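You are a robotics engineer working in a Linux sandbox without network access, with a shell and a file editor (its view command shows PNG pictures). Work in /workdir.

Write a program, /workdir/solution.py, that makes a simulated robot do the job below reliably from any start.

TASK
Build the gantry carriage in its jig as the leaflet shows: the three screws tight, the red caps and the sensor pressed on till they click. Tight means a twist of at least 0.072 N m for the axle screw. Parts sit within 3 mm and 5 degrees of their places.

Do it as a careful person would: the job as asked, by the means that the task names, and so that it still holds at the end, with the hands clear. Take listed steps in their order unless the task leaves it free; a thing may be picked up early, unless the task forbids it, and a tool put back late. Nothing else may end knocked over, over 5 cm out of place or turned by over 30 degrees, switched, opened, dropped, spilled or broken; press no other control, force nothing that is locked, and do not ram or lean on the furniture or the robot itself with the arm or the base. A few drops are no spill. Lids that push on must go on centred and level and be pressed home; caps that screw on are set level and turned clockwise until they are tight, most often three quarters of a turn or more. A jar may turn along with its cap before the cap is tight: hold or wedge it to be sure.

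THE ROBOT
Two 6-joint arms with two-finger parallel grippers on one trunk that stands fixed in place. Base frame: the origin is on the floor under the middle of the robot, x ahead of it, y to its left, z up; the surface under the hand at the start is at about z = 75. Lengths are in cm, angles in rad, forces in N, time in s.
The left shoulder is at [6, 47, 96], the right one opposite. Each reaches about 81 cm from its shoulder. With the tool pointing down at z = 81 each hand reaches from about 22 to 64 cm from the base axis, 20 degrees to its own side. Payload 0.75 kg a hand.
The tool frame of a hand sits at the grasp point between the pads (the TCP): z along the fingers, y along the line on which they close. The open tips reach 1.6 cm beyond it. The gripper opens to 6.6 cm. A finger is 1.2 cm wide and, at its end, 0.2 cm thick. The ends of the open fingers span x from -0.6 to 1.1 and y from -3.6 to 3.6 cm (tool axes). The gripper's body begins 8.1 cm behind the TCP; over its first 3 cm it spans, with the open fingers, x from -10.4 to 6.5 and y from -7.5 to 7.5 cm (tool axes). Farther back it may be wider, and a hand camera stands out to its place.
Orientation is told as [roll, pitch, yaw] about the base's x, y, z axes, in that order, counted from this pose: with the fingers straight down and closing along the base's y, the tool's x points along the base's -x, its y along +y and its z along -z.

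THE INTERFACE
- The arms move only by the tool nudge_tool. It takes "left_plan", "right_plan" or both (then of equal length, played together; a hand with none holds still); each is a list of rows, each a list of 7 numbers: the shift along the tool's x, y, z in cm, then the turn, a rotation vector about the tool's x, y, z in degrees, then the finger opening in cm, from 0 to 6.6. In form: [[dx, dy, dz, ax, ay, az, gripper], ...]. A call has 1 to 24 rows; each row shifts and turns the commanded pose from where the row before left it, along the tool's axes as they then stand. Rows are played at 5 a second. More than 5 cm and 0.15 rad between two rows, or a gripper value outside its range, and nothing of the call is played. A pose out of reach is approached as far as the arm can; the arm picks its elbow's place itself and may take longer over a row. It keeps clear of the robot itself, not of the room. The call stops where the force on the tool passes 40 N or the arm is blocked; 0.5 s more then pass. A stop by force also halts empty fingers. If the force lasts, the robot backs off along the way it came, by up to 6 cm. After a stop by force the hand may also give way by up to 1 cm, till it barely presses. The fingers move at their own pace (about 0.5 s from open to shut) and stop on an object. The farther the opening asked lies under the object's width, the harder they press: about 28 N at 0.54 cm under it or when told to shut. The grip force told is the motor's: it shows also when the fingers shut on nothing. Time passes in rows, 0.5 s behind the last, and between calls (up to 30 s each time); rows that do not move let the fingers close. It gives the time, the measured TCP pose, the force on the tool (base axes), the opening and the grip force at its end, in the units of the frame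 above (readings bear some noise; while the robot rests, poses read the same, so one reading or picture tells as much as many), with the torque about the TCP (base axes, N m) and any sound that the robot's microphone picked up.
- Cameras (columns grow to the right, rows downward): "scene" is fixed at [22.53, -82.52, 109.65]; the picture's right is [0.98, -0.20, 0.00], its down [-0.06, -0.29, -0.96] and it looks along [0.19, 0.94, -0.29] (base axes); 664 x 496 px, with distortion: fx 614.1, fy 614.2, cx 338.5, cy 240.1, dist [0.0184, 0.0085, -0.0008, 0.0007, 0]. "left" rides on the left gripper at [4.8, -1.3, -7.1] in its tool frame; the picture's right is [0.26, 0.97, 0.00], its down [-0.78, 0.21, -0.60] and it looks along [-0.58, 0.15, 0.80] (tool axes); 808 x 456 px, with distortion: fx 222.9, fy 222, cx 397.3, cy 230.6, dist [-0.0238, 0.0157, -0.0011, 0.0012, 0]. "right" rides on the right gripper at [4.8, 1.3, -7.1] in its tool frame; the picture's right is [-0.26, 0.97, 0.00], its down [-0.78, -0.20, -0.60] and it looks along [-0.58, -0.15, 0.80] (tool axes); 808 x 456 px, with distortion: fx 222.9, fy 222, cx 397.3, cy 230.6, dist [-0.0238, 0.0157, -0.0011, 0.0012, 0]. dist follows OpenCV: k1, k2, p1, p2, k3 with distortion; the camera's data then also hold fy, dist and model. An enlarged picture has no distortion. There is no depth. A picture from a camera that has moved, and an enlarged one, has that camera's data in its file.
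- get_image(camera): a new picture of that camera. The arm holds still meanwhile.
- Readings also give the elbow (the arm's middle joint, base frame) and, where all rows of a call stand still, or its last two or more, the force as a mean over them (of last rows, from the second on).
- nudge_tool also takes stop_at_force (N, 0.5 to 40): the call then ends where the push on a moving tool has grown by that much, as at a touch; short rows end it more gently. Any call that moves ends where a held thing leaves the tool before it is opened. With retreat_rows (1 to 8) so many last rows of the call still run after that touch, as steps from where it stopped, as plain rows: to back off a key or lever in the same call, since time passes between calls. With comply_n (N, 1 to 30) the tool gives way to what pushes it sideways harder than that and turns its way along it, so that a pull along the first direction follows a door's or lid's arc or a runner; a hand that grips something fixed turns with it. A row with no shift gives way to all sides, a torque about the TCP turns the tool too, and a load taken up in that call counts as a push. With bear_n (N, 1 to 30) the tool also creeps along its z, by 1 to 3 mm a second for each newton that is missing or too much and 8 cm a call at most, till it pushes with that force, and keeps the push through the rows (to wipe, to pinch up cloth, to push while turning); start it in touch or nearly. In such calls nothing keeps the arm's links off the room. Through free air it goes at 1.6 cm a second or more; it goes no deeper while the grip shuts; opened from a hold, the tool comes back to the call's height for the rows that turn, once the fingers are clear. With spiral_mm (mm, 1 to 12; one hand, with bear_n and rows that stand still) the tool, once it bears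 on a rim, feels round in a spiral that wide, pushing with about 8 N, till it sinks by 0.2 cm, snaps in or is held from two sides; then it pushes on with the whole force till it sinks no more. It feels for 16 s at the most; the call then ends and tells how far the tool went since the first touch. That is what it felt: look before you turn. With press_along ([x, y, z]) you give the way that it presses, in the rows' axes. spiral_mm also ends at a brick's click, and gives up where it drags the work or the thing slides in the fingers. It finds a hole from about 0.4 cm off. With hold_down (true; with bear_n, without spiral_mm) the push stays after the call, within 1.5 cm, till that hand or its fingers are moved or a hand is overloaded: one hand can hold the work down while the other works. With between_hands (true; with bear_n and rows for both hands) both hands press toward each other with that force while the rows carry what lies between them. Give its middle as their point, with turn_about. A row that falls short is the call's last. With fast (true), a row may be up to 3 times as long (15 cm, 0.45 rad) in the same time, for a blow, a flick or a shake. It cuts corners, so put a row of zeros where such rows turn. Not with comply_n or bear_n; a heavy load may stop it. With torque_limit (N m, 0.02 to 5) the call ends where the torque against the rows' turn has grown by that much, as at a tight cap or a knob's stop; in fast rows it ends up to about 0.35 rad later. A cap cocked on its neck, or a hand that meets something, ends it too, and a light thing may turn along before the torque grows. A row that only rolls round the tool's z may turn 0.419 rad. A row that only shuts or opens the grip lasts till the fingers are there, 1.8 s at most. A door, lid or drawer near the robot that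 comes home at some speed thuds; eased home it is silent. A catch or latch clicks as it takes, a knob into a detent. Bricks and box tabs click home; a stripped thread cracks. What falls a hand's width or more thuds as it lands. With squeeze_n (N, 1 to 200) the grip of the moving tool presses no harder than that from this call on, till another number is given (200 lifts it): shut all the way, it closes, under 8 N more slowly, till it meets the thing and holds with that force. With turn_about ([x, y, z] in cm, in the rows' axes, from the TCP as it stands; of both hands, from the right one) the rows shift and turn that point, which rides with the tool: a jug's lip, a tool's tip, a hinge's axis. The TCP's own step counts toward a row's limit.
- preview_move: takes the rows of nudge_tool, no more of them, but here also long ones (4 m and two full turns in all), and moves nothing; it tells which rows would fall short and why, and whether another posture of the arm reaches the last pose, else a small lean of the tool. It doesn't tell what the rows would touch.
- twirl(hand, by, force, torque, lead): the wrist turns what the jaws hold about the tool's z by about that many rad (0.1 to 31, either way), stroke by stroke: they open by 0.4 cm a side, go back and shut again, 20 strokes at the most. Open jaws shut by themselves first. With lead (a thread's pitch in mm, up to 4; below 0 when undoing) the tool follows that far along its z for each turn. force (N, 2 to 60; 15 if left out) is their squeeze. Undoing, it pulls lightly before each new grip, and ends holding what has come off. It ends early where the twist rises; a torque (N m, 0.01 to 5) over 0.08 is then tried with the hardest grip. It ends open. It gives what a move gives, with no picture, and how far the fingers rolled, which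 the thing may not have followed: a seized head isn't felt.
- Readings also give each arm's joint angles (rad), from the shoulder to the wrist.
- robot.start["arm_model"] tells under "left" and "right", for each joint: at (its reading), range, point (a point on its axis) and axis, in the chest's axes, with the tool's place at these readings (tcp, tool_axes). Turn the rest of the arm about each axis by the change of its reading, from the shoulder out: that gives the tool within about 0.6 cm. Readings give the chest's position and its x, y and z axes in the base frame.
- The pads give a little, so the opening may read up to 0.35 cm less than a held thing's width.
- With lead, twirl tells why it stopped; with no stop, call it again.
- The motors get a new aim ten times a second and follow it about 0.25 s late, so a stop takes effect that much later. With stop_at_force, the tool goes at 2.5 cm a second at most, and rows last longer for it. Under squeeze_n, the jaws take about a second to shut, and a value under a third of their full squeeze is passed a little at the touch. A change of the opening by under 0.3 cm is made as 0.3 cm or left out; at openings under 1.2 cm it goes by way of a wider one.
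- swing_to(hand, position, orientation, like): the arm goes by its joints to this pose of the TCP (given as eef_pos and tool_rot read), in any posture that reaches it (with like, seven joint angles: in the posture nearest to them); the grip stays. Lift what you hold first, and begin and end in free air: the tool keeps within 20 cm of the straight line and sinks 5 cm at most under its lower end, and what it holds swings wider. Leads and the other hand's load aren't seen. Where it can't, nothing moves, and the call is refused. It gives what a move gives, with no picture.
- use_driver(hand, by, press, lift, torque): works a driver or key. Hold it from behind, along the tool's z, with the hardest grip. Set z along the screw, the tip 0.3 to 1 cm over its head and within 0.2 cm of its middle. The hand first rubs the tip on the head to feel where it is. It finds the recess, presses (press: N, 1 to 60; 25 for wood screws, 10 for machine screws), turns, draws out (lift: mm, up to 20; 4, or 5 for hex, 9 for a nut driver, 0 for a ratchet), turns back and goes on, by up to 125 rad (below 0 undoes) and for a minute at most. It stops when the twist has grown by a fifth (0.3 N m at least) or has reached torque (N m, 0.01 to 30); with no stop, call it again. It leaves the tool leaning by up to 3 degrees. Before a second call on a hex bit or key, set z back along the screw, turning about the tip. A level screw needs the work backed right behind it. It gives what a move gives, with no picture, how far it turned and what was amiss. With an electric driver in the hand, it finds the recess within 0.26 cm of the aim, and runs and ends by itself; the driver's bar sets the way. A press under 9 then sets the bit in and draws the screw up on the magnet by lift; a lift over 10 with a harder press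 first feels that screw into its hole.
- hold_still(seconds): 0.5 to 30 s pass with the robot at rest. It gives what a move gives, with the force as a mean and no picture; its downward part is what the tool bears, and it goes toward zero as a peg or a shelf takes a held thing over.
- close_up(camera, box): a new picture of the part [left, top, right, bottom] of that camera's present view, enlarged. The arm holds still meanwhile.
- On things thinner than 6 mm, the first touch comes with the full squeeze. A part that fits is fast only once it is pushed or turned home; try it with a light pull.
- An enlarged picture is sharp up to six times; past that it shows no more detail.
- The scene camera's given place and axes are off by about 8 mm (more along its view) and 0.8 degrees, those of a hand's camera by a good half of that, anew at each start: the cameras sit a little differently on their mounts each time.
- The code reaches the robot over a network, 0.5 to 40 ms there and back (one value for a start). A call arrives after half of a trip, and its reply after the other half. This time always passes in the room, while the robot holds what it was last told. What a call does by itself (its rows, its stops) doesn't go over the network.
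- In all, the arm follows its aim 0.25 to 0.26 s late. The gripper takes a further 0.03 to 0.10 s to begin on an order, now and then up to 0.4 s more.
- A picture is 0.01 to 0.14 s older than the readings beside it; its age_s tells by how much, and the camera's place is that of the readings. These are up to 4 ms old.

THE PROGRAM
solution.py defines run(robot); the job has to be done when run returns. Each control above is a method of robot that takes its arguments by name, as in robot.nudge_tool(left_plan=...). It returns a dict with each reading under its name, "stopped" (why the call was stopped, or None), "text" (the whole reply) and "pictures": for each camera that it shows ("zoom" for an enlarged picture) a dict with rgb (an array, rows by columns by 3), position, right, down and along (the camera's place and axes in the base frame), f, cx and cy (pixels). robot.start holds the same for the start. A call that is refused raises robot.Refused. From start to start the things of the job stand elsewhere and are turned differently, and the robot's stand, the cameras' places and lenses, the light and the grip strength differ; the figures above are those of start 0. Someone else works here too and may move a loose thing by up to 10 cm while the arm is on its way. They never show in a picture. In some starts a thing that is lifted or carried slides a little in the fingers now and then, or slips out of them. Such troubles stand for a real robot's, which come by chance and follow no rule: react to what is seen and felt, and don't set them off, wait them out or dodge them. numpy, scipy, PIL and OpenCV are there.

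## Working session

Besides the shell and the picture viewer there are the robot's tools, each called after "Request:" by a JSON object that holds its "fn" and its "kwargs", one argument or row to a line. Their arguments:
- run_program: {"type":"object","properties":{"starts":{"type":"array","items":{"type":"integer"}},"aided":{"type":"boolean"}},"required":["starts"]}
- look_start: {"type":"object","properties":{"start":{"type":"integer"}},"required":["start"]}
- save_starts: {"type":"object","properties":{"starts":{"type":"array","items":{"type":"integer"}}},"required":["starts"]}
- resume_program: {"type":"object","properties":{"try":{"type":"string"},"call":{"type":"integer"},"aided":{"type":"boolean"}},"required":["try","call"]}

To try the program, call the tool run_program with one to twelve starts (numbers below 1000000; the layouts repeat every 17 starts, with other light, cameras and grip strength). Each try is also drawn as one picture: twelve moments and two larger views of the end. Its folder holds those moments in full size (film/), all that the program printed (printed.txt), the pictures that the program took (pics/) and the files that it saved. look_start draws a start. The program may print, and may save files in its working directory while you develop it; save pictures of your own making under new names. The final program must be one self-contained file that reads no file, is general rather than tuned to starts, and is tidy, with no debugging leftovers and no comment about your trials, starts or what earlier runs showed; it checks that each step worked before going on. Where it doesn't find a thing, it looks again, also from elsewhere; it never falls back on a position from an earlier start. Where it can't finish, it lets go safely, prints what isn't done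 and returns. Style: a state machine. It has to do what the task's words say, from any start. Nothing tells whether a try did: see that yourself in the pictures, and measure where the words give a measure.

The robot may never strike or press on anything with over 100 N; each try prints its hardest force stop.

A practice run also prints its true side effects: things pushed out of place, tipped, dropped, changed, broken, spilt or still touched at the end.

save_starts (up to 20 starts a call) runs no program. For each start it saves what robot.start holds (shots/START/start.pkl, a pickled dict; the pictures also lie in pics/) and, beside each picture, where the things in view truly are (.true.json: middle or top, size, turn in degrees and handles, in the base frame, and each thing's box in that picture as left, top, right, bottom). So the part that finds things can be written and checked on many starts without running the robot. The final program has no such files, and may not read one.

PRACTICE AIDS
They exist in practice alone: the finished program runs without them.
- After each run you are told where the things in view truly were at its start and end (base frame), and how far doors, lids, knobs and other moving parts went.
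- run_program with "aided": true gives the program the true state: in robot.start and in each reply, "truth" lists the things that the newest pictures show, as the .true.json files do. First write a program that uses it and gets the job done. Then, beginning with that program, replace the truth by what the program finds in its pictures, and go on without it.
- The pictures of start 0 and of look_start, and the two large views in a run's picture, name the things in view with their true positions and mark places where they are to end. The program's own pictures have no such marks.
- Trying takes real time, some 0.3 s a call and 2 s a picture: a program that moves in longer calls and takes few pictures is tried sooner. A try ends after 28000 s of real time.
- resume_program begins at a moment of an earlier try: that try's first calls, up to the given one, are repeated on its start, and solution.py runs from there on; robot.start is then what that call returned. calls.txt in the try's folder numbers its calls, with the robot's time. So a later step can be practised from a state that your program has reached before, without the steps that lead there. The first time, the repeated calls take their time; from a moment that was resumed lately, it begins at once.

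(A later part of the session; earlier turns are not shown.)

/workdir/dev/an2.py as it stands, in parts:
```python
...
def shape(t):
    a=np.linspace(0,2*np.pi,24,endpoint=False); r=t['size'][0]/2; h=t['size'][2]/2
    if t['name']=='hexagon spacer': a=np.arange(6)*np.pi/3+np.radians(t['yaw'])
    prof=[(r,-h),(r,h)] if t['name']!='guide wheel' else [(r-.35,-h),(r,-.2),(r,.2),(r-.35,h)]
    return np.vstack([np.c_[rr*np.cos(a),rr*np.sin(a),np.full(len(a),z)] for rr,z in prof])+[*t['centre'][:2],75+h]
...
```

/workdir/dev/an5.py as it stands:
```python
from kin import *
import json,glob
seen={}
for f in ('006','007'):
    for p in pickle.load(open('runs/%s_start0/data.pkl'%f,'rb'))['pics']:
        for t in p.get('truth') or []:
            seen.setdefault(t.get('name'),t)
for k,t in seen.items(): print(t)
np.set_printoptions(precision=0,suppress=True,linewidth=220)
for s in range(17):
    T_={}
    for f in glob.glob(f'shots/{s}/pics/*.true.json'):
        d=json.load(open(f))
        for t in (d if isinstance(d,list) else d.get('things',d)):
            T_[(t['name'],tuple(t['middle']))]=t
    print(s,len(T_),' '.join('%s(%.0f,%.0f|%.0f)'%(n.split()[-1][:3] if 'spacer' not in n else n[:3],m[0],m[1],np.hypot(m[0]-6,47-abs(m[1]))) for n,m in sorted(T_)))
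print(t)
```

View /workdir/v/leaf.png

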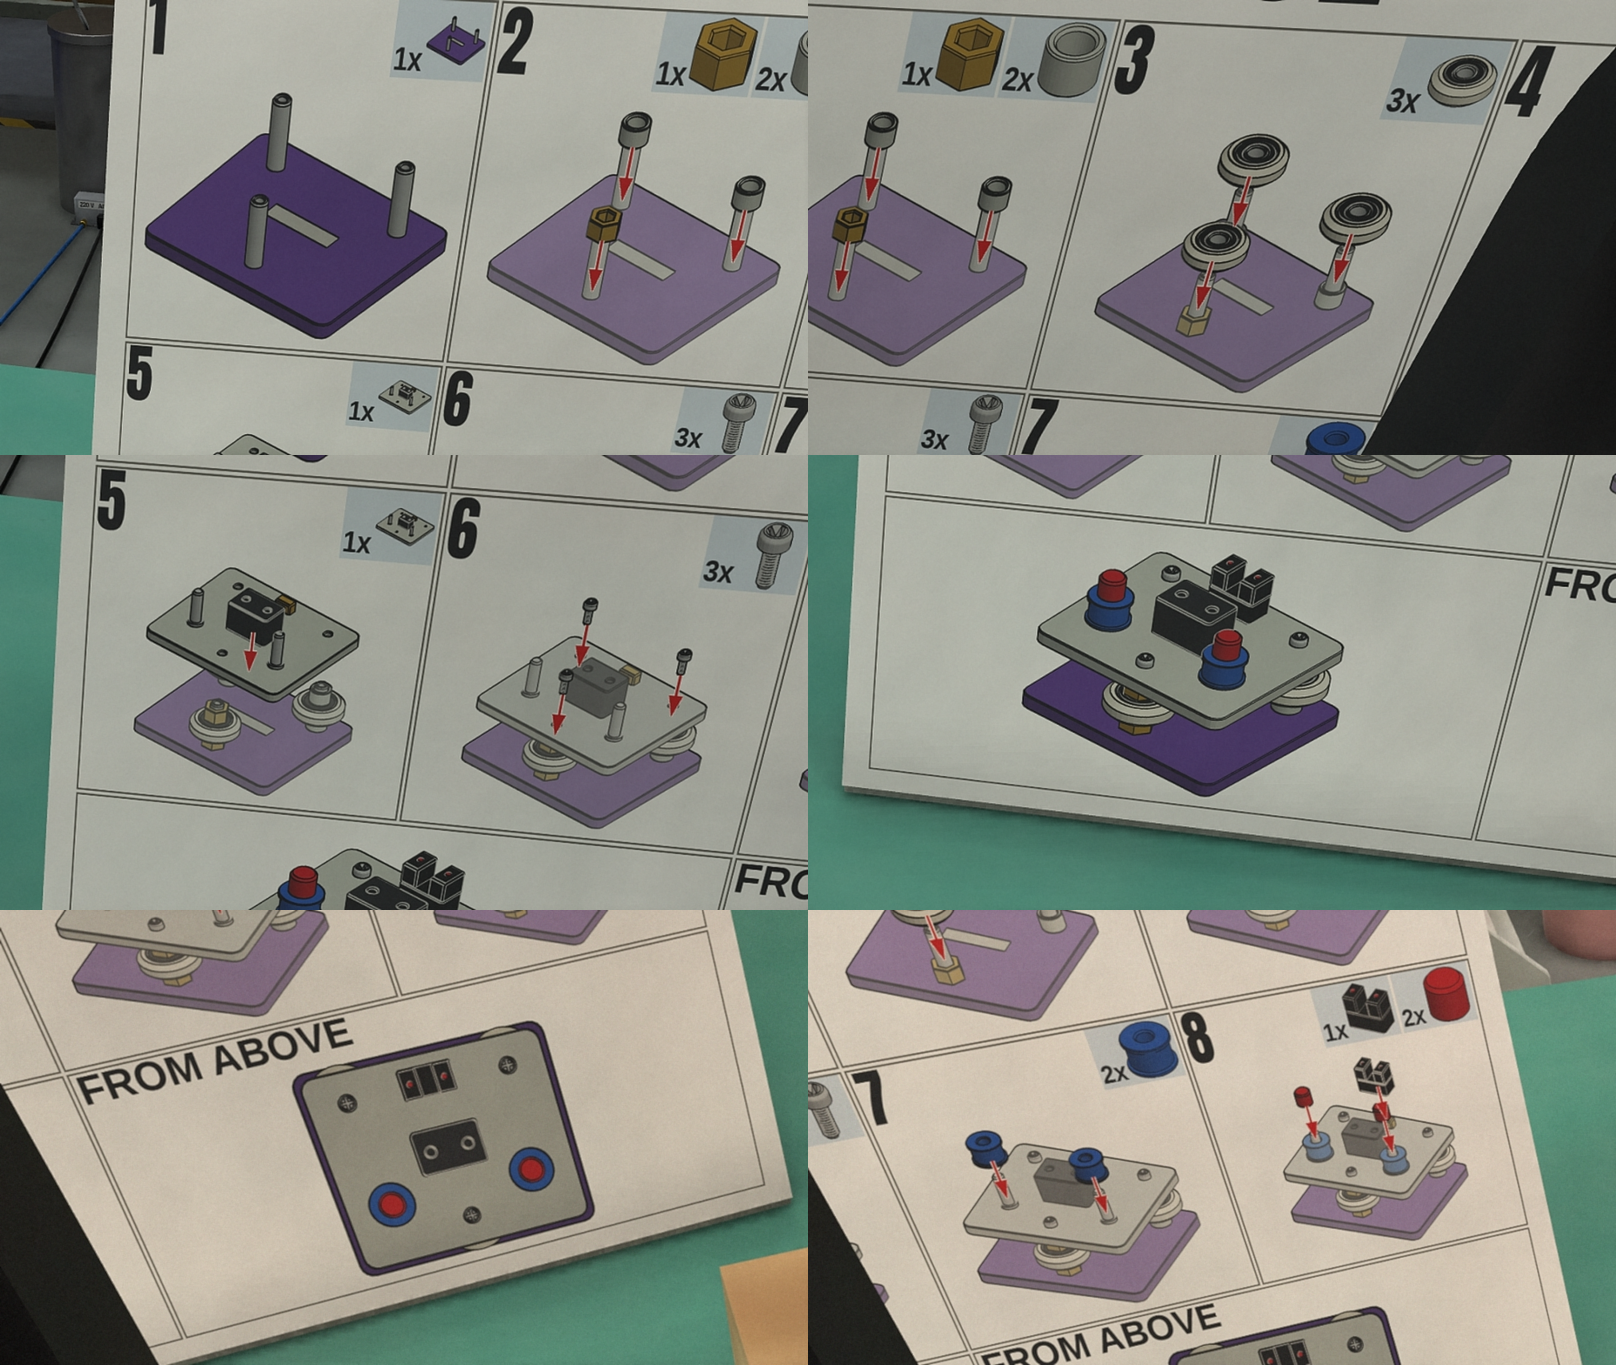

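```bash
cd /workdir; sed -i "s/t\['middle'\]/t['centre']/" dev/an5.py; python3 dev/an5.py | tail -19; python3 -c "
import pickle
s=pickle.load(open('shots/3/start.pkl','rb')); print({k:v for k,v in s.items() if k not in('pictures','text','truth','arm_model')}); print({k:v for k,v in s['pictures']['left'].items() if k!='rgb'})
for i in range(17):
    s=pickle.load(open('shots/%d/start.pkl'%i,'rb')); print(i,s['chest position'],s['left_eef_pos'],s['right_eef_pos'],s['arm_model']['left']['joints'][0]['point'] if 'joints' in s['arm_model']['left'] else list(s['arm_model']['left']),[round(s['pictures'][h]['f']) for h in ('left','right')])
"
```

```text
{'name': 'home sensor', 'centre': [26.7, 7.2, 75.8], 'size': [2.8, 1.6, 2.2], 'yaw': -54.0, 'tilt': 90, 'foot_top_z': [75.0, 76.6]}
0 16 scr(28,-24|32) scr(32,-11|45) scr(50,-12|56) idl(32,-26|34) idl(37,-12|47) whe(34,42|29) whe(54,33|51) whe(56,-0|69) hex(38,14|46) hex(46,23|46) cap(46,17|50) rou(24,1|49) rou(38,22|40) rou(52,11|59) rou(55,-6|64) pla(28,22|33)
1 16 scr(22,-25|27) scr(25,-8|43) scr(35,-28|35) idl(37,-23|39) idl(50,-7|60) whe(44,18|47) whe(47,26|46) whe(47,34|43) hex(23,32|23) hex(26,8|44) cap(32,-32|31) rou(45,8|55) rou(49,6|59) rou(57,-11|62) rou(57,22|57) pla(28,19|35)
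2 16 scr(26,-4|47) scr(32,-14|42) scr(52,-1|65) idl(22,-2|48) idl(30,3|50) whe(40,34|36) whe(46,40|41) whe(50,6|60) hex(38,14|46) hex(56,35|52) cap(59,-3|69) rou(24,3|47) rou(32,34|29) rou(36,18|42) rou(55,-10|62) pla(25,21|33)
3 16 scr(31,8|46) scr(37,-13|46) scr(42,-17|47) idl(35,-28|35) idl(61,3|70) whe(60,34|56) whe(60,10|66) whe(61,-7|68) hex(62,26|59) hex(63,15|66) cap(51,-10|58) rou(37,35|33) rou(42,-12|50) rou(51,17|54) rou(56,-5|65) pla(40,25|41)
4 16 scr(43,-25|43) scr(45,-5|57) scr(54,-6|63) idl(28,-5|48) idl(32,13|43) whe(36,42|30) whe(49,36|44) whe(58,9|65) hex(44,22|46) hex(60,16|63) cap(58,1|69) rou(44,-6|56) rou(56,22|56) rou(57,-4|67) rou(58,42|53) pla(32,27|33)
5 16 scr(32,14|42) scr(34,-17|41) scr(39,-24|40) idl(37,-1|56) idl(42,-3|57) whe(55,22|55) whe(55,42|49) whe(62,46|56) hex(55,29|52) hex(61,11|65) cap(27,8|45) rou(33,23|36) rou(39,24|40) rou(46,48|40) rou(54,10|61) pla(43,34|39)
6 16 scr(55,-12|60) scr(59,-13|63) scr(62,-0|73) idl(39,-30|37) idl(40,-36|36) whe(42,32|38) whe(55,29|52) whe(62,16|65) hex(50,36|45) hex(61,9|67) cap(57,-7|64) rou(30,-1|52) rou(31,-8|46) rou(38,-21|41) rou(53,6|63) pla(36,17|42)
7 16 scr(29,-11|43) scr(41,-32|38) scr(57,8|65) idl(28,11|43) idl(50,-10|57) whe(40,35|36) whe(52,23|52) whe(56,-8|63) hex(48,-5|60) hex(53,13|58) cap(24,4|47) rou(27,2|50) rou(49,35|45) rou(56,29|54) rou(57,34|53) pla(35,22|38)
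8 16 scr(30,3|50) scr(30,8|46) scr(37,-17|44) idl(39,-32|36) idl(43,-20|46) whe(45,10|54) whe(52,19|54) whe(55,6|64) hex(35,6|50) hex(59,-11|64) cap(57,-15|61) rou(29,-12|42) rou(43,35|39) rou(60,-4|69) rou(64,-15|67) pla(38,24|39)
9 16 scr(40,-26|40) scr(48,-3|61) scr(50,-10|58) idl(32,-28|32) idl(34,-47|28) whe(29,2|51) whe(46,5|58) whe(50,20|52) hex(51,-16|54) hex(55,-5|65) cap(29,-39|24) rou(27,-10|43) rou(43,15|49) rou(55,4|65) rou(56,-13|60) pla(31,15|41)
10 16 scr(32,-10|45) scr(41,-41|36) scr(56,-11|62) idl(25,-20|33) idl(58,-33|54) whe(41,2|57) whe(42,18|46) whe(51,5|62) hex(27,26|30) hex(54,-3|65) cap(37,-31|35) rou(24,-13|39) rou(28,-10|43) rou(30,-19|37) rou(46,-21|48) pla(30,10|44)
11 16 scr(30,-9|45) scr(32,-2|52) scr(38,-19|43) idl(42,27|41) idl(56,-1|68) whe(33,4|51) whe(52,33|48) whe(56,26|54) hex(56,14|60) hex(60,2|71) cap(54,21|55) rou(31,26|32) rou(32,11|44) rou(42,21|44) rou(48,21|50) pla(37,40|32)
12 16 scr(35,-19|40) scr(48,-12|55) scr(52,-8|60) idl(28,-18|36) idl(33,-32|31) whe(39,10|50) whe(52,-3|64) whe(56,3|67) hex(43,25|43) hex(53,16|56) cap(57,-14|61) rou(26,2|49) rou(39,29|38) rou(46,32|42) rou(48,-16|52) pla(28,15|39)
13 16 scr(29,-16|39) scr(52,-15|56) scr(56,4|65) idl(45,-37|41) idl(55,-10|61) whe(39,35|35) whe(45,15|50) whe(59,19|60) hex(46,24|46) hex(66,28|63) cap(41,-37|36) rou(31,1|53) rou(37,29|36) rou(57,-2|68) rou(57,13|61) pla(32,15|41)
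14 16 scr(31,-26|33) scr(49,-9|57) scr(57,-2|68) idl(37,-20|42) idl(53,6|62) whe(28,6|47) whe(30,34|27) whe(40,26|40) hex(23,1|49) hex(46,18|50) cap(21,-32|21) rou(32,-14|42) rou(49,-1|63) rou(50,19|52) rou(54,10|61) pla(29,21|34)
15 16 scr(23,-19|33) scr(39,-41|34) scr(39,-36|35) idl(32,-28|32) idl(51,-7|60) whe(26,-11|42) whe(36,35|33) whe(47,33|43) hex(27,1|51) hex(46,11|54) cap(54,-15|57) rou(27,5|47) rou(38,-16|45) rou(41,11|50) rou(46,7|57) pla(28,18|37)
16 16 scr(30,-10|44) scr(32,-18|39) scr(63,-4|71) idl(26,3|48) idl(29,-31|28) whe(29,14|40) whe(47,18|50) whe(58,4|67) hex(53,21|54) hex(58,24|57) cap(41,-27|41) rou(30,36|27) rou(42,32|39) rou(48,34|43) rou(56,33|51) pla(31,25|33)
{'name': 'idler cap', 'centre': [41.3, -26.8, 75.5], 'size': [1.4, 1.4, 1.1], 'yaw': -132.0, 'tilt': 0, 'foot_top_z': [75.0, 76.1]}
{'stopped': None, 'time_s': 0.0, 'left_eef_pos': [36.98, 25.38, 107.19], 'left_tool_rot': [0.012, 0.016, -0.002], 'left_contact_force': [1.1, 0.0, 0.4], 'left_ft_torque': [0.03, 0.03, -0.02], 'left_width': 6.6, 'left_grip_force': 0.1, 'left_joint angles': [0.611, 0.077, 0.0, 1.436, -0.002, 1.649, 0.607], 'left_elbow': [12.79, 42.3, 125.51], 'right_eef_pos': [32.98, -12.42, 99.5], 'right_tool_rot': [-0.017, 0.014, 0.003], 'right_contact_force': [-0.1, -0.4, -0.5], 'right_ft_torque': [0.0, -0.04, 0.03], 'right_width': 6.6, 'right_grip_force': 0.0, 'right_joint angles': [0.908, 0.298, 0.0, 1.388, 0.002, 1.478, 0.902], 'right_elbow': [14.91, -35.62, 122.9], 'chest position': [0.0, 0.0, 96.0], 'chest axes': [[1.0, 0.0, 0.0], [0.0, 1.0, 0.0], [0.0, 0.0, 1.0]]}
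{'position': array([ 32.26,  23.98, 114.44]), 'right': array([-0.254 ,  0.9671,  0.0157]), 'down': array([0.7855, 0.1968, 0.5868]), 'along': array([ 0.5644,  0.1613, -0.8096]), 'f': 222.9, 'cx': 397.3, 'cy': 230.6, 'fy': 222.0, 'dist': array([-0.0238,  0.0157, -0.0011,  0.0012,  0.    ]), 'model': 'radial', 'age_s': 0.022}
0 [0.01, 0.01, 96.01] [32.88, 13.03, 101.99] [33.02, -12.52, 104.47] ['at', 'range', 'point', 'axis', 'slides', 'tcp', 'tool_axes'] [223, 223]
1 [-0.0, -0.02, 95.99] [35.5, 22.06, 106.48] [33.47, -10.84, 98.5] ['at', 'range', 'point', 'axis', 'slides', 'tcp', 'tool_axes'] [223, 223]
2 [0.0, -0.02, 95.99] [36.0, 21.28, 103.08] [33.49, -10.97, 99.32] ['at', 'range', 'point', 'axis', 'slides', 'tcp', 'tool_axes'] [223, 223]
3 [0.0, 0.0, 96.0] [36.98, 25.38, 107.19] [32.98, -12.42, 99.5] ['at', 'range', 'point', 'axis', 'slides', 'tcp', 'tool_axes'] [223, 223]
4 [0.01, 0.01, 95.98] [31.39, 16.49, 106.75] [34.39, -7.28, 96.19] ['at', 'range', 'point', 'axis', 'slides', 'tcp', 'tool_axes'] [223, 223]
5 [-0.02, 0.02, 96.01] [45.49, 39.3, 101.5] [34.97, -2.98, 96.06] ['at', 'range', 'point', 'axis', 'slides', 'tcp', 'tool_axes'] [223, 223]
6 [-0.0, -0.01, 96.01] [32.53, 13.87, 99.83] [32.99, -12.51, 100.89] ['at', 'range', 'point', 'axis', 'slides', 'tcp', 'tool_axes'] [223, 223]
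7 [-0.0, 0.0, 96.0] [47.84, 34.58, 99.3] [35.01, -2.87, 98.41] ['at', 'range', 'point', 'axis', 'slides', 'tcp', 'tool_axes'] [223, 223]
8 [0.0, 0.0, 96.01] [33.81, 10.32, 103.35] [35.01, -22.77, 107.36] ['at', 'range', 'point', 'axis', 'slides', 'tcp', 'tool_axes'] [223, 223]
9 [-0.01, -0.01, 96.0] [33.86, 9.83, 102.09] [32.55, -13.66, 98.6] ['at', 'range', 'point', 'axis', 'slides', 'tcp', 'tool_axes'] [223, 223]
10 [-0.0, 0.01, 95.98] [28.68, 3.53, 104.03] [39.84, -29.87, 101.79] ['at', 'range', 'point', 'axis', 'slides', 'tcp', 'tool_axes'] [223, 223]
11 [-0.01, 0.01, 95.99] [33.93, 30.71, 104.68] [35.08, -0.16, 96.04] ['at', 'range', 'point', 'axis', 'slides', 'tcp', 'tool_axes'] [223, 223]
12 [0.01, -0.02, 95.99] [33.2, 11.97, 100.1] [37.8, -17.62, 100.19] ['at', 'range', 'point', 'axis', 'slides', 'tcp', 'tool_axes'] [223, 223]
13 [-0.02, 0.0, 96.01] [25.97, 12.89, 109.02] [27.73, -7.94, 106.55] ['at', 'range', 'point', 'axis', 'slides', 'tcp', 'tool_axes'] [223, 223]
14 [-0.0, 0.01, 95.99] [26.31, 12.15, 108.27] [33.29, -11.77, 102.15] ['at', 'range', 'point', 'axis', 'slides', 'tcp', 'tool_axes'] [223, 223]
15 [0.0, 0.0, 96.02] [27.12, 10.17, 107.99] [32.85, -12.95, 100.8] ['at', 'range', 'point', 'axis', 'slides', 'tcp', 'tool_axes'] [223, 223]
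16 [0.0, 0.0, 95.99] [41.85, 38.44, 104.52] [28.76, -0.81, 103.36] ['at', 'range', 'point', 'axis', 'slides', 'tcp', 'tool_axes'] [223, 223]
```

```bash
mkdir -p /workdir/dev/src; cd /workdir/dev/src; cat > 10_geometry.py <<'EOF'
"""Builds the gantry carriage in its jig, step by step as the leaflet shows.

The hands first survey the bench and calibrate themselves on the jig. Every part then goes through
one state machine: find it, plan a grasp, pick it, fit it and inspect the result. Parts that lie
the wrong way up or out of the fitting hand's reach are set down once more on the way.
Lengths are in cm, angles in rad, forces in N. A pose is a 4 x 4 matrix.
"""
import itertools
from dataclasses import dataclass, field
from enum import Enum, auto

import cv2
import numpy as np
from scipy import ndimage
from scipy.optimize import least_squares, minimize
from scipy.spatial import ConvexHull
from scipy.spatial.transform import Rotation

deg = np.radians
norm = np.linalg.norm
UP = np.array([0.0, 0.0, 1.0])


class Trouble(Exception):
    """A step did not work out; the state machine decides what to try next."""


# ------------------------------------------------------------------------------------------ poses

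def turn(axis, angle):
    """Pose that turns about coordinate axis 0, 1 or 2; an array of angles gives an array of poses."""
    angle = np.asarray(angle, float)
    pose = np.tile(np.eye(4), angle.shape + (1, 1))
    i, j = (axis + 1) % 3, (axis + 2) % 3
    pose[..., i, i] = pose[..., j, j] = np.cos(angle)
    pose[..., j, i] = np.sin(angle)
    pose[..., i, j] = -np.sin(angle)
    return pose


def shift(offset):
    offset = np.asarray(offset, float)
    pose = np.tile(np.eye(4), offset.shape[:-1] + (1, 1))
    pose[..., :3, 3] = offset
    return pose


def origin(pose):
    return pose[..., :3, 3]


def moved_to(pose, point):
    return shift(point - origin(pose)) @ pose


def invert(pose):
    return np.linalg.inv(pose)


def apply(pose, points):
    """Points carried by a pose; with an array of poses, a row of points for each."""
    points = np.asarray(points, float)
    carried = points @ np.swapaxes(pose[..., :3, :3], -1, -2)
    return carried + (origin(pose) if points.ndim == 1 else origin(pose)[..., None, :])


def from_twist(twist):
    """Pose from a rotation vector followed by a shift."""
    pose = shift(twist[3:])
    pose[:3, :3] = Rotation.from_rotvec(twist[:3]).as_matrix()
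    return pose


def to_twist(pose):
    return np.concatenate([Rotation.from_matrix(pose[..., :3, :3]).as_rotvec(), origin(pose)], -1)


def heading(vector):
    return np.arctan2(vector[..., 1], vector[..., 0])


def angle_between(a, b):
    return np.arctan2(norm(np.cross(a, b), axis=-1), (a * b).sum(-1))


def spread(angles, lengths):
    """Standard deviations of a twist: three angles in degrees and three lengths."""
    return np.r_[deg(np.broadcast_to(angles, 3)), np.broadcast_to(lengths, 3)]


def pointing(yaw, pitch=0.0, roll=0.0):
    """Tool attitude: fingers down, swung forward by pitch about the closing line, turned by yaw."""
    return turn(2, yaw) @ turn(0, roll) @ turn(1, np.pi - np.asarray(pitch))


# ------------------------------------------------------------------------------------- kinematics

class Linkage:
    """The six joints of one arm. The side is +1 for the left arm and -1 for the right."""
    UPPER, CRANK, FORE, HAND = np.hypot(30.0, 6.0), np.arctan2(6.0, 30.0), 30.0, 19.97
    LOWEST = np.array([-1.2, -1.5, 0.62, -2.0, 0.33, -2.88])
    HIGHEST = np.array([1.6, 1.16, 2.75, 2.0, 2.08, 2.88])

    def __init__(self, side):
        self.sign = -side
        self.shoulder = np.array([6.0, 47.0 * side, 96.0])

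    def frames(self, q):
        """The frame behind each joint, then that of the tool."""
        q = np.moveaxis(np.asarray(q), -1, 0)
        waist = shift(self.shoulder) @ turn(2, self.sign * q[0])
        upper = waist @ turn(1, q[1])
        fore = upper @ shift([6.0, 0.0, 30.0]) @ turn(1, q[2])
        wrist = fore @ shift(self.FORE * UP) @ turn(2, self.sign * q[3])
        bent = wrist @ turn(1, q[4])
        rolled = bent @ turn(2, self.sign * q[5])
        return waist, upper, fore, wrist, bent, rolled, rolled @ shift(self.HAND * UP)

    def pose(self, q):
        return self.frames(q)[-1]

    def jacobian(self, q, point):
        """How the joints turn the tool (rows 0 to 2) and move a point riding on it (rows 3 to 5)."""
        frames = self.frames(q)[:6]
        axes = np.array([f[:3, k] * (self.sign if k == 2 else 1) for f, k in zip(frames, (2, 1, 1, 2, 1, 2))])
        return np.vstack([axes.T, np.cross(axes, point - origin(np.array(frames))).T])

    def solve(self, pose):
        """Joint angles for a pose, or NaN where the arm is too short."""
        wrist = origin(pose) - self.HAND * pose[..., :3, 2] - self.shoulder
        cosine = ((wrist ** 2).sum(-1) - self.UPPER ** 2 - self.FORE ** 2) / (2 * self.UPPER * self.FORE)
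        bend = np.arccos(np.where(abs(cosine) < 1, cosine, np.nan))
        lean = (np.arctan2(norm(wrist[..., :2], axis=-1), wrist[..., 2])
                - np.arctan2(self.FORE * np.sin(bend), self.UPPER + self.FORE * np.cos(bend)))
        rest = turn(1, -lean - bend) @ turn(2, -heading(wrist)) @ pose
        return np.stack([self.sign * heading(wrist), lean - self.CRANK, bend + self.CRANK,
                         self.sign * heading(rest[..., :3, 2]), np.arccos(np.clip(rest[..., 2, 2], -1, 1)),
                         self.sign * np.arctan2(rest[..., 2, 1], -rest[..., 2, 0])], -1)

    def strain(self, q):
        """How awkward a posture is: small when easy, infinite when out of range."""
        margin = np.minimum(q - self.LOWEST, self.HIGHEST - q)
        with np.errstate(invalid='ignore'):
            inside = (margin > 0).all(-1)
        tight = np.clip(1 - margin / [0.2, 0.1, 0.5, 1.2, 0.3, 0.15], 0, None) ** 2 @ [1, 1, 2.5, 2, 1, 0.5]
        return np.where(inside, tight + 0.05 * q[..., 5] ** 2, np.inf)

    def load(self, q):
        """Rough torque of the arm's own weight about each joint, in N m."""
        elbow, wrist, tool = (origin(self.frames(q)[k]) for k in (2, 3, 6))
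        torque = np.zeros(6)
        for point, weight, joints in (((self.shoulder + elbow) / 2, 8, 2), ((elbow + wrist) / 2, 8, 3),
                                      (0.6 * wrist + 0.4 * tool, 9, 6)):
            torque[:joints] -= weight * self.jacobian(q, point)[5, :joints] / 100
        return torque


EOF
cat > 20_shapes.py <<'EOF'
# ----------------------------------------------------------------------------------------- shapes

# Colour step from the outside to the inside of an edge; 'any' takes a step of whatever colour.
EDGE_COLOURS = dict(purple=(0, -0.9, 0.9), warm=(0.7, 0, -0.7), red=(0.8, -0.8, 0), blue=(0, -0.8, 0.8),
                    light=(0.35, 0.35, 0.35), dark=(-0.35, -0.35, -0.35), any=(0, 0, 0))


def circle(radius, z, centre=(0, 0), corners=32):
    a = np.arange(corners) * 2 * np.pi / corners
    return np.c_[centre[0] + radius * np.cos(a), centre[1] + radius * np.sin(a), np.full(corners, z)]


def oblong(length, width, z, radius=0.0, centre=(0, 0)):
    arc = np.linspace(0, np.pi / 2, 5 if radius else 1)
    corners = [np.c_[sx * (length / 2 - radius) + radius * np.cos(arc + k * np.pi / 2),
                     sy * (width / 2 - radius) + radius * np.sin(arc + k * np.pi / 2)]
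               for k, (sx, sy) in enumerate(((1, 1), (-1, 1), (-1, -1), (1, -1)))]
    return np.c_[np.vstack(corners) + centre, np.full(4 * len(arc), z)]


def lathe(profile, centre=(0, 0), corners=32):
    return np.vstack([circle(radius, z, centre, corners) for radius, z in profile])


def slab(length, width, bottom, top, radius=0.0, bevel=0.0, centre=(0, 0)):
    levels = ((bevel, bottom), (0, bottom + bevel), (0, top - bevel), (bevel, top))
    return np.unique(np.vstack([oblong(length - 2 * inset, width - 2 * inset, z, max(radius - inset, 0), centre)
                                for inset, z in levels]), axis=0)


class Shape:
    """Convex solids and flat outlines on them, each with the colour step that shows at its edges."""

    def __init__(self, solids, outlines=()):
        self.solids = [points for points, _ in solids]
        self.points = np.vstack(self.solids)
        self.planes, edges = [], []
        for points, colour in solids:
            hull = ConvexHull(points)
            self.planes.append(np.unique(hull.equations.round(5), axis=0))
            normals = hull.equations[:, :3]
            for face, k in itertools.product(range(len(normals) if colour else 0), range(3)):
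                other = hull.neighbors[face, k]
                if other > face and normals[face] @ normals[other] < 0.99999:
                    ends = points[np.delete(hull.simplices[face], k)]
                    edges.append([*ends, normals[face], normals[other], normals[face] + normals[other],
                                  EDGE_COLOURS[colour]])
        for points, colour in outlines:
            following = np.roll(points, -1, 0)
            normal = np.cross(points, following).sum(0)
            normal /= norm(normal)
            edges += [[a, b, normal, np.zeros(3), np.cross(b - a, normal), EDGE_COLOURS[colour]]
                      for a, b in zip(points, following)]
        edges = np.array(edges, float).reshape(-1, 6, 3).transpose(1, 0, 2)
        self.start, self.end, self.face, self.other_face, self.outward, self.colour = edges

    def hides(self, eye, points, margin=-0.015):
        """Which of the points lie behind one of the solids, grown by the margin."""
        hidden = np.zeros(len(points), bool)
        for planes in self.planes:
            slope = (points - eye) @ planes[:, :3].T
            crossing = (margin - planes[:, :3] @ eye - planes[:, 3]) / np.where(abs(slope) < 1e-9, 1e-9, slope)
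            enter, leave = np.where(slope < 0, crossing, 0).max(1), np.where(slope >= 0, crossing, 9).min(1)
            hidden |= (enter < leave) & (enter < 1)
        return hidden

    def visible_edges(self, eye, gap):
        """Edge points an angle apart as seen from the eye, with their direction, outward side and colour."""
        sight = eye - (self.start + self.end) / 2
        distance = norm(sight, axis=1)
        grazing = 0.12 * distance * ~self.other_face.any(1)
        shown = np.flatnonzero(((self.face * sight).sum(1) > grazing) != ((self.other_face * sight).sum(1) > 0))
        along = self.end - self.start
        lengths = (norm(np.cross(along, sight), axis=1) / distance ** 2)[shown]
        marks = np.arange(gap / 2, lengths.sum(), gap)
        k = np.searchsorted(np.cumsum(lengths), marks)
        edge = shown[k]
        points = self.end[edge] - ((np.cumsum(lengths)[k] - marks) / lengths[k])[:, None] * along[edge]
        keep = ~self.hides(eye, points)
        return points[keep], along[edge][keep], self.outward[edge][keep], self.colour[edge][keep]


# The jig's frame lies on the bench under its middle, with x towards the pair of posts.
POSTS = ((3.6, 4.2), (3.6, -4.2), (-3.6, 0.0))
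BASE_TOP, POST_TOP = 1.3, 4.6
PINS, STUD = ((-2.0, 3.8), (-2.0, -3.8)), (3.8, 0.0)
PLATE_TOP, PIN_FOOT, PIN_TOP, STUD_TOP = 0.6, 0.8, 3.1, 1.3

JIG = Shape([(slab(14.4, 16.4, 0, 0.57, 0.6, 0.04), 'dark'), (slab(11, 13, 0.57, BASE_TOP, 0.75, 0.05), None)]
            + [(slab(*size, 0.57, 1.2, 0, 0.1, (sx * x, sy * y)), 'warm')
               for size, x, y in (((0.8, 2.0), 5.93, 4.7), ((2.0, 0.8), 3.7, 6.93)) for sx in (1, -1) for sy in (1, -1)]
            + [(lathe([(0.5, BASE_TOP), (0.5, POST_TOP - 0.1), (0.4, POST_TOP)], post), 'any') for post in POSTS],
            [(oblong(11, 13, BASE_TOP, 0.75), 'purple'), (oblong(1.1, 4.4, BASE_TOP + 0.01, 0, (0.6, 0)), 'light')])

TIP = np.array([0.38, 0.0, 1.65])  # middle between the ends of the fingers, in the tool frame
TIP_HALF_WIDTH = 0.49


def finger_section(depth, opening):
    """Corners of one finger's cross-section, so far behind its end."""
    taper = min(depth, 7.5)
    xs = (TIP[0] - TIP_HALF_WIDTH - 0.36 * taper, TIP[0] + TIP_HALF_WIDTH + 0.2 * taper)
    ys = (opening / 2 + 0.097 * taper, opening / 2 + min(0.16 + 0.447 * depth, 3.0))
    return np.array([(x, y, TIP[2] - depth) for x in xs for y in ys])


def fingers(opening, length=9.5):
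    finger = np.vstack([finger_section(min(depth, length), opening) for depth in (0, 6.4, 9.5)])
    return Shape([(finger, 'dark'), (finger * [1, -1, 1], 'dark')])


EOF
cat > 30_pictures.py <<'EOF'
# --------------------------------------------------------------------------------------- pictures

@dataclass
class Match:
    """Where a shape was found in a picture, and the share of its edges that showed there."""
    pose: np.ndarray
    score: float


class Picture:
    """A picture of a hand's camera, placed in the room by that hand's present calibration."""

    def __init__(self, hand, data):
        self.hand, self.joints, self.opening = hand, hand.joints, hand.opening
        self.rgb = cv2.GaussianBlur(data['rgb'].astype(np.float32), (0, 0), 0.8)
        self.size = np.array(self.rgb.shape[1::-1])
        self.focal = np.array([data['f'], data.get('fy', data['f'])], float)
        self.centre = np.array([data['cx'], data['cy']], float)
        self.distortion = np.array(data.get('dist', np.zeros(5)), float)
        self.calibration = None

    @property
    def tool(self):
        if self.calibration is not self.hand.calibration:
            self.calibration = self.hand.calibration
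            self.tool_pose = self.hand.true_pose(self.joints)
        return self.tool_pose

    @property
    def camera(self):
        return self.tool @ self.hand.mount()

    def pixels(self, points):
        local = apply(invert(self.camera), points)
        x, y = np.moveaxis(local[..., :2] / np.maximum(local[..., 2:], 0.01), -1, 0)
        k1, k2, p1, p2, _ = self.distortion
        r2 = np.minimum(x * x + y * y, 6)
        gain = 1 + k1 * r2 + k2 * r2 * r2
        return np.stack([x * gain + 2 * p1 * x * y + p2 * (r2 + 2 * x * x),
                         y * gain + 2 * p2 * x * y + p1 * (r2 + 2 * y * y)], -1) * self.focal + self.centre

    def on_level(self, pixels, z):
        """Where the rays of these pixels meet the level z."""
        lens = np.array([[self.focal[0], 0, self.centre[0]], [0, self.focal[1], self.centre[1]], [0, 0, 1]])
        flat = cv2.undistortPoints(np.asarray(pixels, float).reshape(-1, 1, 2), lens, self.distortion)[:, 0]
        rays = np.c_[flat, np.ones(len(flat))] @ self.camera[:3, :3].T
        eye = origin(self.camera)
        return eye + rays * ((z - eye[2]) / np.minimum(rays[:, 2], -1e-3))[:, None]

    def contains(self, pixels, border=4):
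        return ((pixels >= border) & (pixels < self.size - border)).all(-1)

    def sample(self, image, pixels):
        return cv2.remap(image, pixels.astype(np.float32), None, cv2.INTER_LINEAR, borderMode=cv2.BORDER_REPLICATE)

    def silhouette(self, shape, pose, grow=0):
        mask = np.zeros(self.rgb.shape[:2], np.uint8)
        for solid in shape.solids:
            corners = np.clip(self.pixels(apply(pose, solid)), -2e4, 2e4)
            cv2.fillConvexPoly(mask, cv2.convexHull(corners.round().astype(np.int32)), 1)
        return cv2.dilate(mask, np.ones((2 * grow + 1,) * 2, np.uint8)) > 0

    def edge_points(self, shape, pose, screens):
        """Visible edge points of a shape, with their pixels, outward normals in the picture and colours."""
        eye = origin(self.camera)
        points, along, outward, colours = shape.visible_edges(apply(invert(pose), eye), 4 / self.focal[0])
        pixels = self.pixels(apply(pose, points))
        keep = self.contains(pixels)
        for screen, where, margin in screens:
            keep[keep] = ~screen.hides(apply(invert(where), eye), apply(invert(where) @ pose, points[keep]), margin)
        along, outward = (self.pixels(apply(pose, points + 1e-3 * d)) - pixels for d in (along, outward))
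        normals = along[:, ::-1] * [1, -1] / (norm(along, axis=1)[:, None] + 1e-12)
        normals *= np.sign((normals * outward).sum(1))[:, None]
        return points[keep], pixels[keep], normals[keep], colours[keep]

    def edge_strength(self, pixels, normals, colours, reach):
        """The fitting colour step along each normal, from -reach to +reach pixels."""
        offsets = np.arange(-reach - 1, reach + 2)
        profile = self.sample(self.rgb, pixels[:, None] + offsets[:, None] * normals[:, None])
        step = (profile[:, :-2] - profile[:, 2:]) / 2
        return np.where(colours.any(1)[:, None], (step * colours[:, None]).sum(2), norm(step, axis=2) / 2)

    def nearest_edges(self, pixels, normals, colours, reach):
        """The pixel of the best edge along each normal, and how far it can be trusted."""
        strength = self.edge_strength(pixels, normals, colours, reach)
        offsets = np.arange(1 - reach, reach)
        before, at, after = strength[:, :-2], strength[:, 1:-1], strength[:, 2:]
        peaks = np.maximum(at, 0) * ((at >= before) & (at > after))
        best = np.arange(len(pixels)), (np.sqrt(peaks) * np.exp(-0.8 * (offsets / reach) ** 2)).argmax(1)
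        fine = 0.5 * (before - after)[best] / np.minimum((before - 2 * at + after)[best], -1e-6)
        offset = offsets[best[1]] + np.clip(fine, -0.5, 0.5)
        return pixels + offset[:, None] * normals, np.clip((peaks[best] - 2) / 6, 0, 1)

    def best_slide(self, pixels, normals, colours, slide):
        """The shift of all edge points together, up to so many pixels, that meets most edges."""
        reach = int(1.5 * slide) + 1
        strength = np.sqrt(np.maximum(self.edge_strength(pixels, normals, colours, reach), 0))
        strength = cv2.blur(strength.astype(np.float32), (5, 1))
        steps = np.arange(-slide, slide + 1, max(1, slide // 15))
        shifts = np.stack(np.meshgrid(steps, steps), -1).reshape(-1, 2)
        votes = strength[np.arange(len(pixels)), (shifts @ normals.T).round().astype(int) + reach].mean(1)
        return shifts[votes.argmax()], votes.max()

    def match(self, shape, guess, sigma, screens=(), pivot=None, reach=12, slide=0):
        """Fits a shape to the edges. Sigma tells how far the guess may be off, in the pivot's frame."""
        pivot = guess if pivot is None else pivot
        inside, prior = invert(pivot) @ guess, np.diag(sigma ** -2.0)
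        twist, pose = np.zeros(6), guess

        def step(points, normals, misses, weights):
            local = apply(from_twist(twist) @ inside, points)
            moves = [np.cross(axis, local - twist[3:]) for axis in np.eye(3)] + [0 * local + axis for axis in np.eye(3)]
            pixels = self.pixels(apply(pivot, local + 1e-4 * np.array([0 * local] + moves)))
            slopes = 1e4 * ((pixels[1:] - pixels[0]) * normals).sum(2)
            return np.linalg.solve((slopes * weights) @ slopes.T + prior, slopes @ (weights * misses) - prior @ twist)

        for span in [0] * bool(slide) + [max(round(reach * k), 3) for k in (1, 1, 0.67, 0.5, 0.33, 0, 0)]:
            points, pixels, normals, colours = self.edge_points(shape, pose, screens)
            if len(points) < 10:
                return Match(guess, 0.0)
            if span:
                targets, trust = self.nearest_edges(pixels, normals, colours, span)
            else:
                targets, trust = pixels + self.best_slide(pixels, normals, colours, slide)[0], 1
            for width in (1.2 * span, 0.8 * span, 0.55 * span) if span else (None,):
                misses = ((targets - self.pixels(apply(pose, points))) * normals).sum(1)
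                weights = 0.15 if width is None else np.maximum(1 - (misses / width) ** 2, 0) ** 2 * (3 / width) ** 2
                twist = twist + step(points, normals, misses, trust * weights * min(1, 60 / len(points)))
                pose = pivot @ from_twist(twist) @ inside
        return Match(pose, float(((abs(misses) < 1.2) & (trust > 0.2)).mean()))


EOF
cat > 40_hand.py <<'EOF'
# ------------------------------------------------------------------------------------------ hands

class Friction:
    """Learns where each joint comes to rest beside its aim: a drift, a sag under load and a dead band."""

    def __init__(self):
        self.state = 1e-3 * np.array([np.zeros(6), [0, 2.6, 1.6, 1, 1, 0], [6, 16, 8, 2.5, 2, 6]]).T
        self.variance = np.array([np.diag(1e-6 * np.array([4, 0.5, band ** 2])) for band in (2, 5, 3, 1, 1, 2)])

    @staticmethod
    def causes(load, direction):
        return np.c_[np.ones(6), load, -direction]

    def offset(self, load, direction):
        return (self.state * self.causes(load, direction)).sum(1)

    def learn(self, load, direction, miss):
        self.variance[:, 0, 0] += 4e-6
        for j, causes in enumerate(self.causes(load, direction)):
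            if direction[j]:
                gain = self.variance[j] @ causes / (causes @ self.variance[j] @ causes + 4e-6)
                self.state[j] += gain * np.clip(miss[j], -0.025, 0.025)
                self.variance[j] -= np.outer(gain, causes @ self.variance[j])


class Hand:
    """One arm with its gripper and camera. Its poses are true ones: the readings, corrected by a calibration."""
    OPEN = 6.6
    COMPLIANCE = 1 / np.array([60, 125, 180, 40, 40, 20])  # rad per N m
    # Joint offsets, sag of the joints per N m of load, and the twist of the camera on its mount.
    CALIBRATION_SPREAD = np.r_[np.full(6, deg(2.0)), [1e-5, 2e-3, 2e-3, 4e-3, 4e-3, 1e-5], spread(0.5, 0.4)]

    def __init__(self, robot, name):
        self.robot, self.name = robot, name
        self.side = 1 if name == 'left' else -1
        self.arm = Linkage(self.side)
        self.calibration = np.zeros(18)
        self.friction = Friction()
        self.lens = robot.start['pictures'][name]
        self.nominal_mount = from_twist(np.r_[Rotation.from_matrix(
            [[0.2557 * self.side, -0.7755, -0.5772], [0.9667, 0.2051 * self.side, 0.1527 * self.side],
             [0.0, -0.5971, 0.8022]]).as_rotvec(), 4.8, -1.28 * self.side, -7.15])
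        self.grip, self.aim, self.sounds = self.OPEN, None, []
        self.read(robot.start)

    def read(self, reply):
        pose = shift(reply[self.name + '_eef_pos'])
        pose[:3, :3] = Rotation.from_euler('xyz', reply[self.name + '_tool_rot']).as_matrix()
        self.joints = self.arm.solve(pose @ pointing(0))
        self.opening = reply[self.name + '_width']
        self.force = np.array(reply.get(self.name + '_mean force', reply[self.name + '_contact_force']))
        self.reply = reply

    def correction(self, joints, calibration=None):
        calibration = self.calibration if calibration is None else calibration
        return calibration[:6] + calibration[6:12] * self.arm.load(joints)

    def true_pose(self, joints):
        return self.arm.pose(joints + self.correction(joints))

    def mount(self, calibration=None):
        return self.nominal_mount @ from_twist((self.calibration if calibration is None else calibration)[12:])

    @property
    def posture(self):
        return self.joints + self.correction(self.joints)

    @property
    def pose(self):
        return self.arm.pose(self.posture)

    def anchor(self, rise=0.0):
        """Gives the arm an absolute aim at its present place, so that later rows start from a known pose."""
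        pose = shift(rise * UP) @ self.arm.pose(self.joints)
        self.aim = self.arm.solve(pose)
        angles = Rotation.from_matrix((pose @ pointing(0))[:3, :3]).as_euler('xyz')
        self.read(self.robot.swing_to(hand=self.name, position=origin(pose).tolist(), orientation=angles.tolist(),
                                      like=np.insert(self.aim, 2, 0).tolist()))

    def play(self, aims, stride=4.0, **options):
        """Sends the arm through these joint aims."""
        rows, passed = [], [self.aim]
        for aim in aims:
            step = to_twist(invert(self.arm.pose(passed[-1])) @ self.arm.pose(aim))
            count = 1 + int(max(norm(step[:3]) / 0.125, norm(step[3:]) / stride, abs(aim - passed[-1]).max() / 0.15))
            passed += list(np.linspace(passed[-1], aim, count + 1)[1:])
        poses = self.arm.pose(np.array(passed))
        for step in to_twist(invert(poses[:-1]) @ poses[1:]):
            rows.append([*step[3:].tolist(), *np.degrees(step[:3]).tolist(), float(self.grip)])
        for first in range(0, len(rows), 24):
            self.read(self.robot.nudge_tool(**{self.name + '_plan': rows[first:first + 24]}, **options))
            if self.reply['stopped']:
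                reason = self.reply['stopped']
                self.anchor(0.5)
                raise Trouble(f'the {self.name} arm was stopped: {reason}')
        self.aim = passed[-1]

    def follow(self, postures, push=0.0, stride=4.0):
        """Goes through true postures, leading each joint by its friction and by a downward push."""
        aims, last = [], self.joints
        for posture in postures:
            joints = posture - self.correction(posture - self.correction(posture))
            direction = np.sign(joints - last) * (abs(joints - last) > 2e-4)
            load = self.arm.load(joints)
            pushing = -push * self.arm.jacobian(joints, origin(self.arm.pose(joints)))[5] / 100
            lead = self.COMPLIANCE * pushing - self.friction.offset(load, direction)
            if not aims and abs(joints - last).max() > 0.02:
                aims.append(last + lead)
            aims.append(joints + lead)
            last = joints
        self.play(aims, stride)
        self.friction.learn(load, direction, self.joints - joints)

    def miss(self, goal, point):
        """The turn and the shift, in base axes, that take a point of the tool to where the goal pose has it."""
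        pose = self.pose
        return np.r_[to_twist(goal @ invert(pose))[:3], apply(goal, point) - apply(pose, point)]

    def step_towards(self, goal, point, tolerance):
        """The next posture on the way to a goal, leaving the sticky big joints alone where the wrist can do."""
        posture = self.posture
        slopes = self.arm.jacobian(posture, apply(self.pose, point)) / tolerance[:, None]
        wanted = self.miss(goal, point) / tolerance
        options = []
        for big in itertools.product((False, True), repeat=3):
            used = np.array(big + (True,) * 3)
            change = np.zeros(6)
            change[used] = np.linalg.lstsq(slopes[:, used], wanted, rcond=None)[0]
            options.append((((slopes @ change - wanted) ** 2).sum() + np.dot(big, (0.3, 0.6, 0.4)), posture + change))
        return min(options, key=lambda option: option[0])[1]

    def settle(self, goal, point=TIP, across=0.04, height=0.1, tries=10):
        """Brings a point of the tool to where the goal pose has it; tells whether it got within the tolerances."""
        tolerance = spread(1.0, (across, across, height))
        for _ in range(tries):
            if (abs(self.miss(goal, point)) < tolerance).all():
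                return True
            self.follow([self.step_towards(goal, point, tolerance)])
        return (abs(self.miss(goal, point)) < tolerance).all()

    def rest(self, rows=1, **options):
        """Aims at the middle of each joint's dead band, where it does not creep."""
        aim = self.joints - self.friction.offset(self.arm.load(self.joints), np.zeros(6))
        self.play([aim] * rows, **options)

    def set_fingers(self, opening, **options):
        self.grip = opening
        self.rest(2, **options)

    def look(self):
        self.read(self.robot.get_image(camera=self.name))
        return Picture(self, self.reply['pictures'][self.name])

    def zoom(self, points):
        """An enlarged picture that holds these points."""
        wide = Picture(self, self.lens)
        pixels = np.clip(wide.pixels(np.reshape(points, (-1, 3))), 0, wide.size)
        half = wide.size * np.clip((np.ptp(pixels, axis=0) / wide.size).max() / 2, 1 / 12, 1 / 2)
        middle = np.clip((pixels.min(0) + pixels.max(0)) / 2, half, wide.size - half)
        box = np.r_[middle - half, middle + half].round().astype(int).tolist()
        self.read(self.robot.close_up(camera=self.name, box=box))
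        return Picture(self, self.reply['pictures']['zoom'])


EOF
cat > ../build.py <<'EOF'
import glob
open('/workdir/dev/sol.py','w').write(''.join(open(f).read() for f in sorted(glob.glob('/workdir/dev/src/*.py'))).rstrip()+'\n')
EOF
cd /workdir; python3 dev/build.py; cat > solution.py <<'EOF'
import sys; sys.path.insert(0,'/workdir/dev')
from sol import *
import pickle
np.set_printoptions(precision=1,suppress=True,linewidth=250)
def run(robot):
    L,R=Hand(robot,'left'),Hand(robot,'right')
    for h in (L,R):
        h.anchor(2); h.follow([h.arm.solve(shift([28,45*h.side,106])@pointing(0))])
    R.look(); print(R.reply['text']); print(R.reply.keys())
    rng=np.random.default_rng(1); h=R
    for k in range(24):
        d=rng.uniform(35,68); az=rng.uniform(0.9,1.2); P=h.arm.shoulder+[d*np.cos(az),d*np.sin(az),-13]
        pitch=np.arcsin(np.clip((d-52)/20,0,.7)); G=shift(P)@pointing(az+rng.uniform(-.3,.3),pitch)
        h.follow([h.arm.solve(shift([0,0,z])@G) for z in (4,0)]); t0=h.reply['time_s']; m0=h.miss(G,TIP)[3:]*10
        ok=h.settle(G); n=round((h.reply['time_s']-t0)/.72); m1=h.miss(G,TIP)[3:]*10
        h.rest(); m2=h.miss(G,TIP)[3:]*10; out=[]
        for dz in (.3,.6,.9,1.9):
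            G2=shift([0,0,-dz])@G; h.follow([h.step_towards(G2,TIP,spread(1,(.04,.04,.1)))]); out.append(h.miss(G2,TIP)[3:]*10)
        print(k,round(d),'first',m0,ok,n,m1,'rest',m2,'down',*out)
    print(h.friction.state.T*1e3)
EOF
```

```text
(no output)
```

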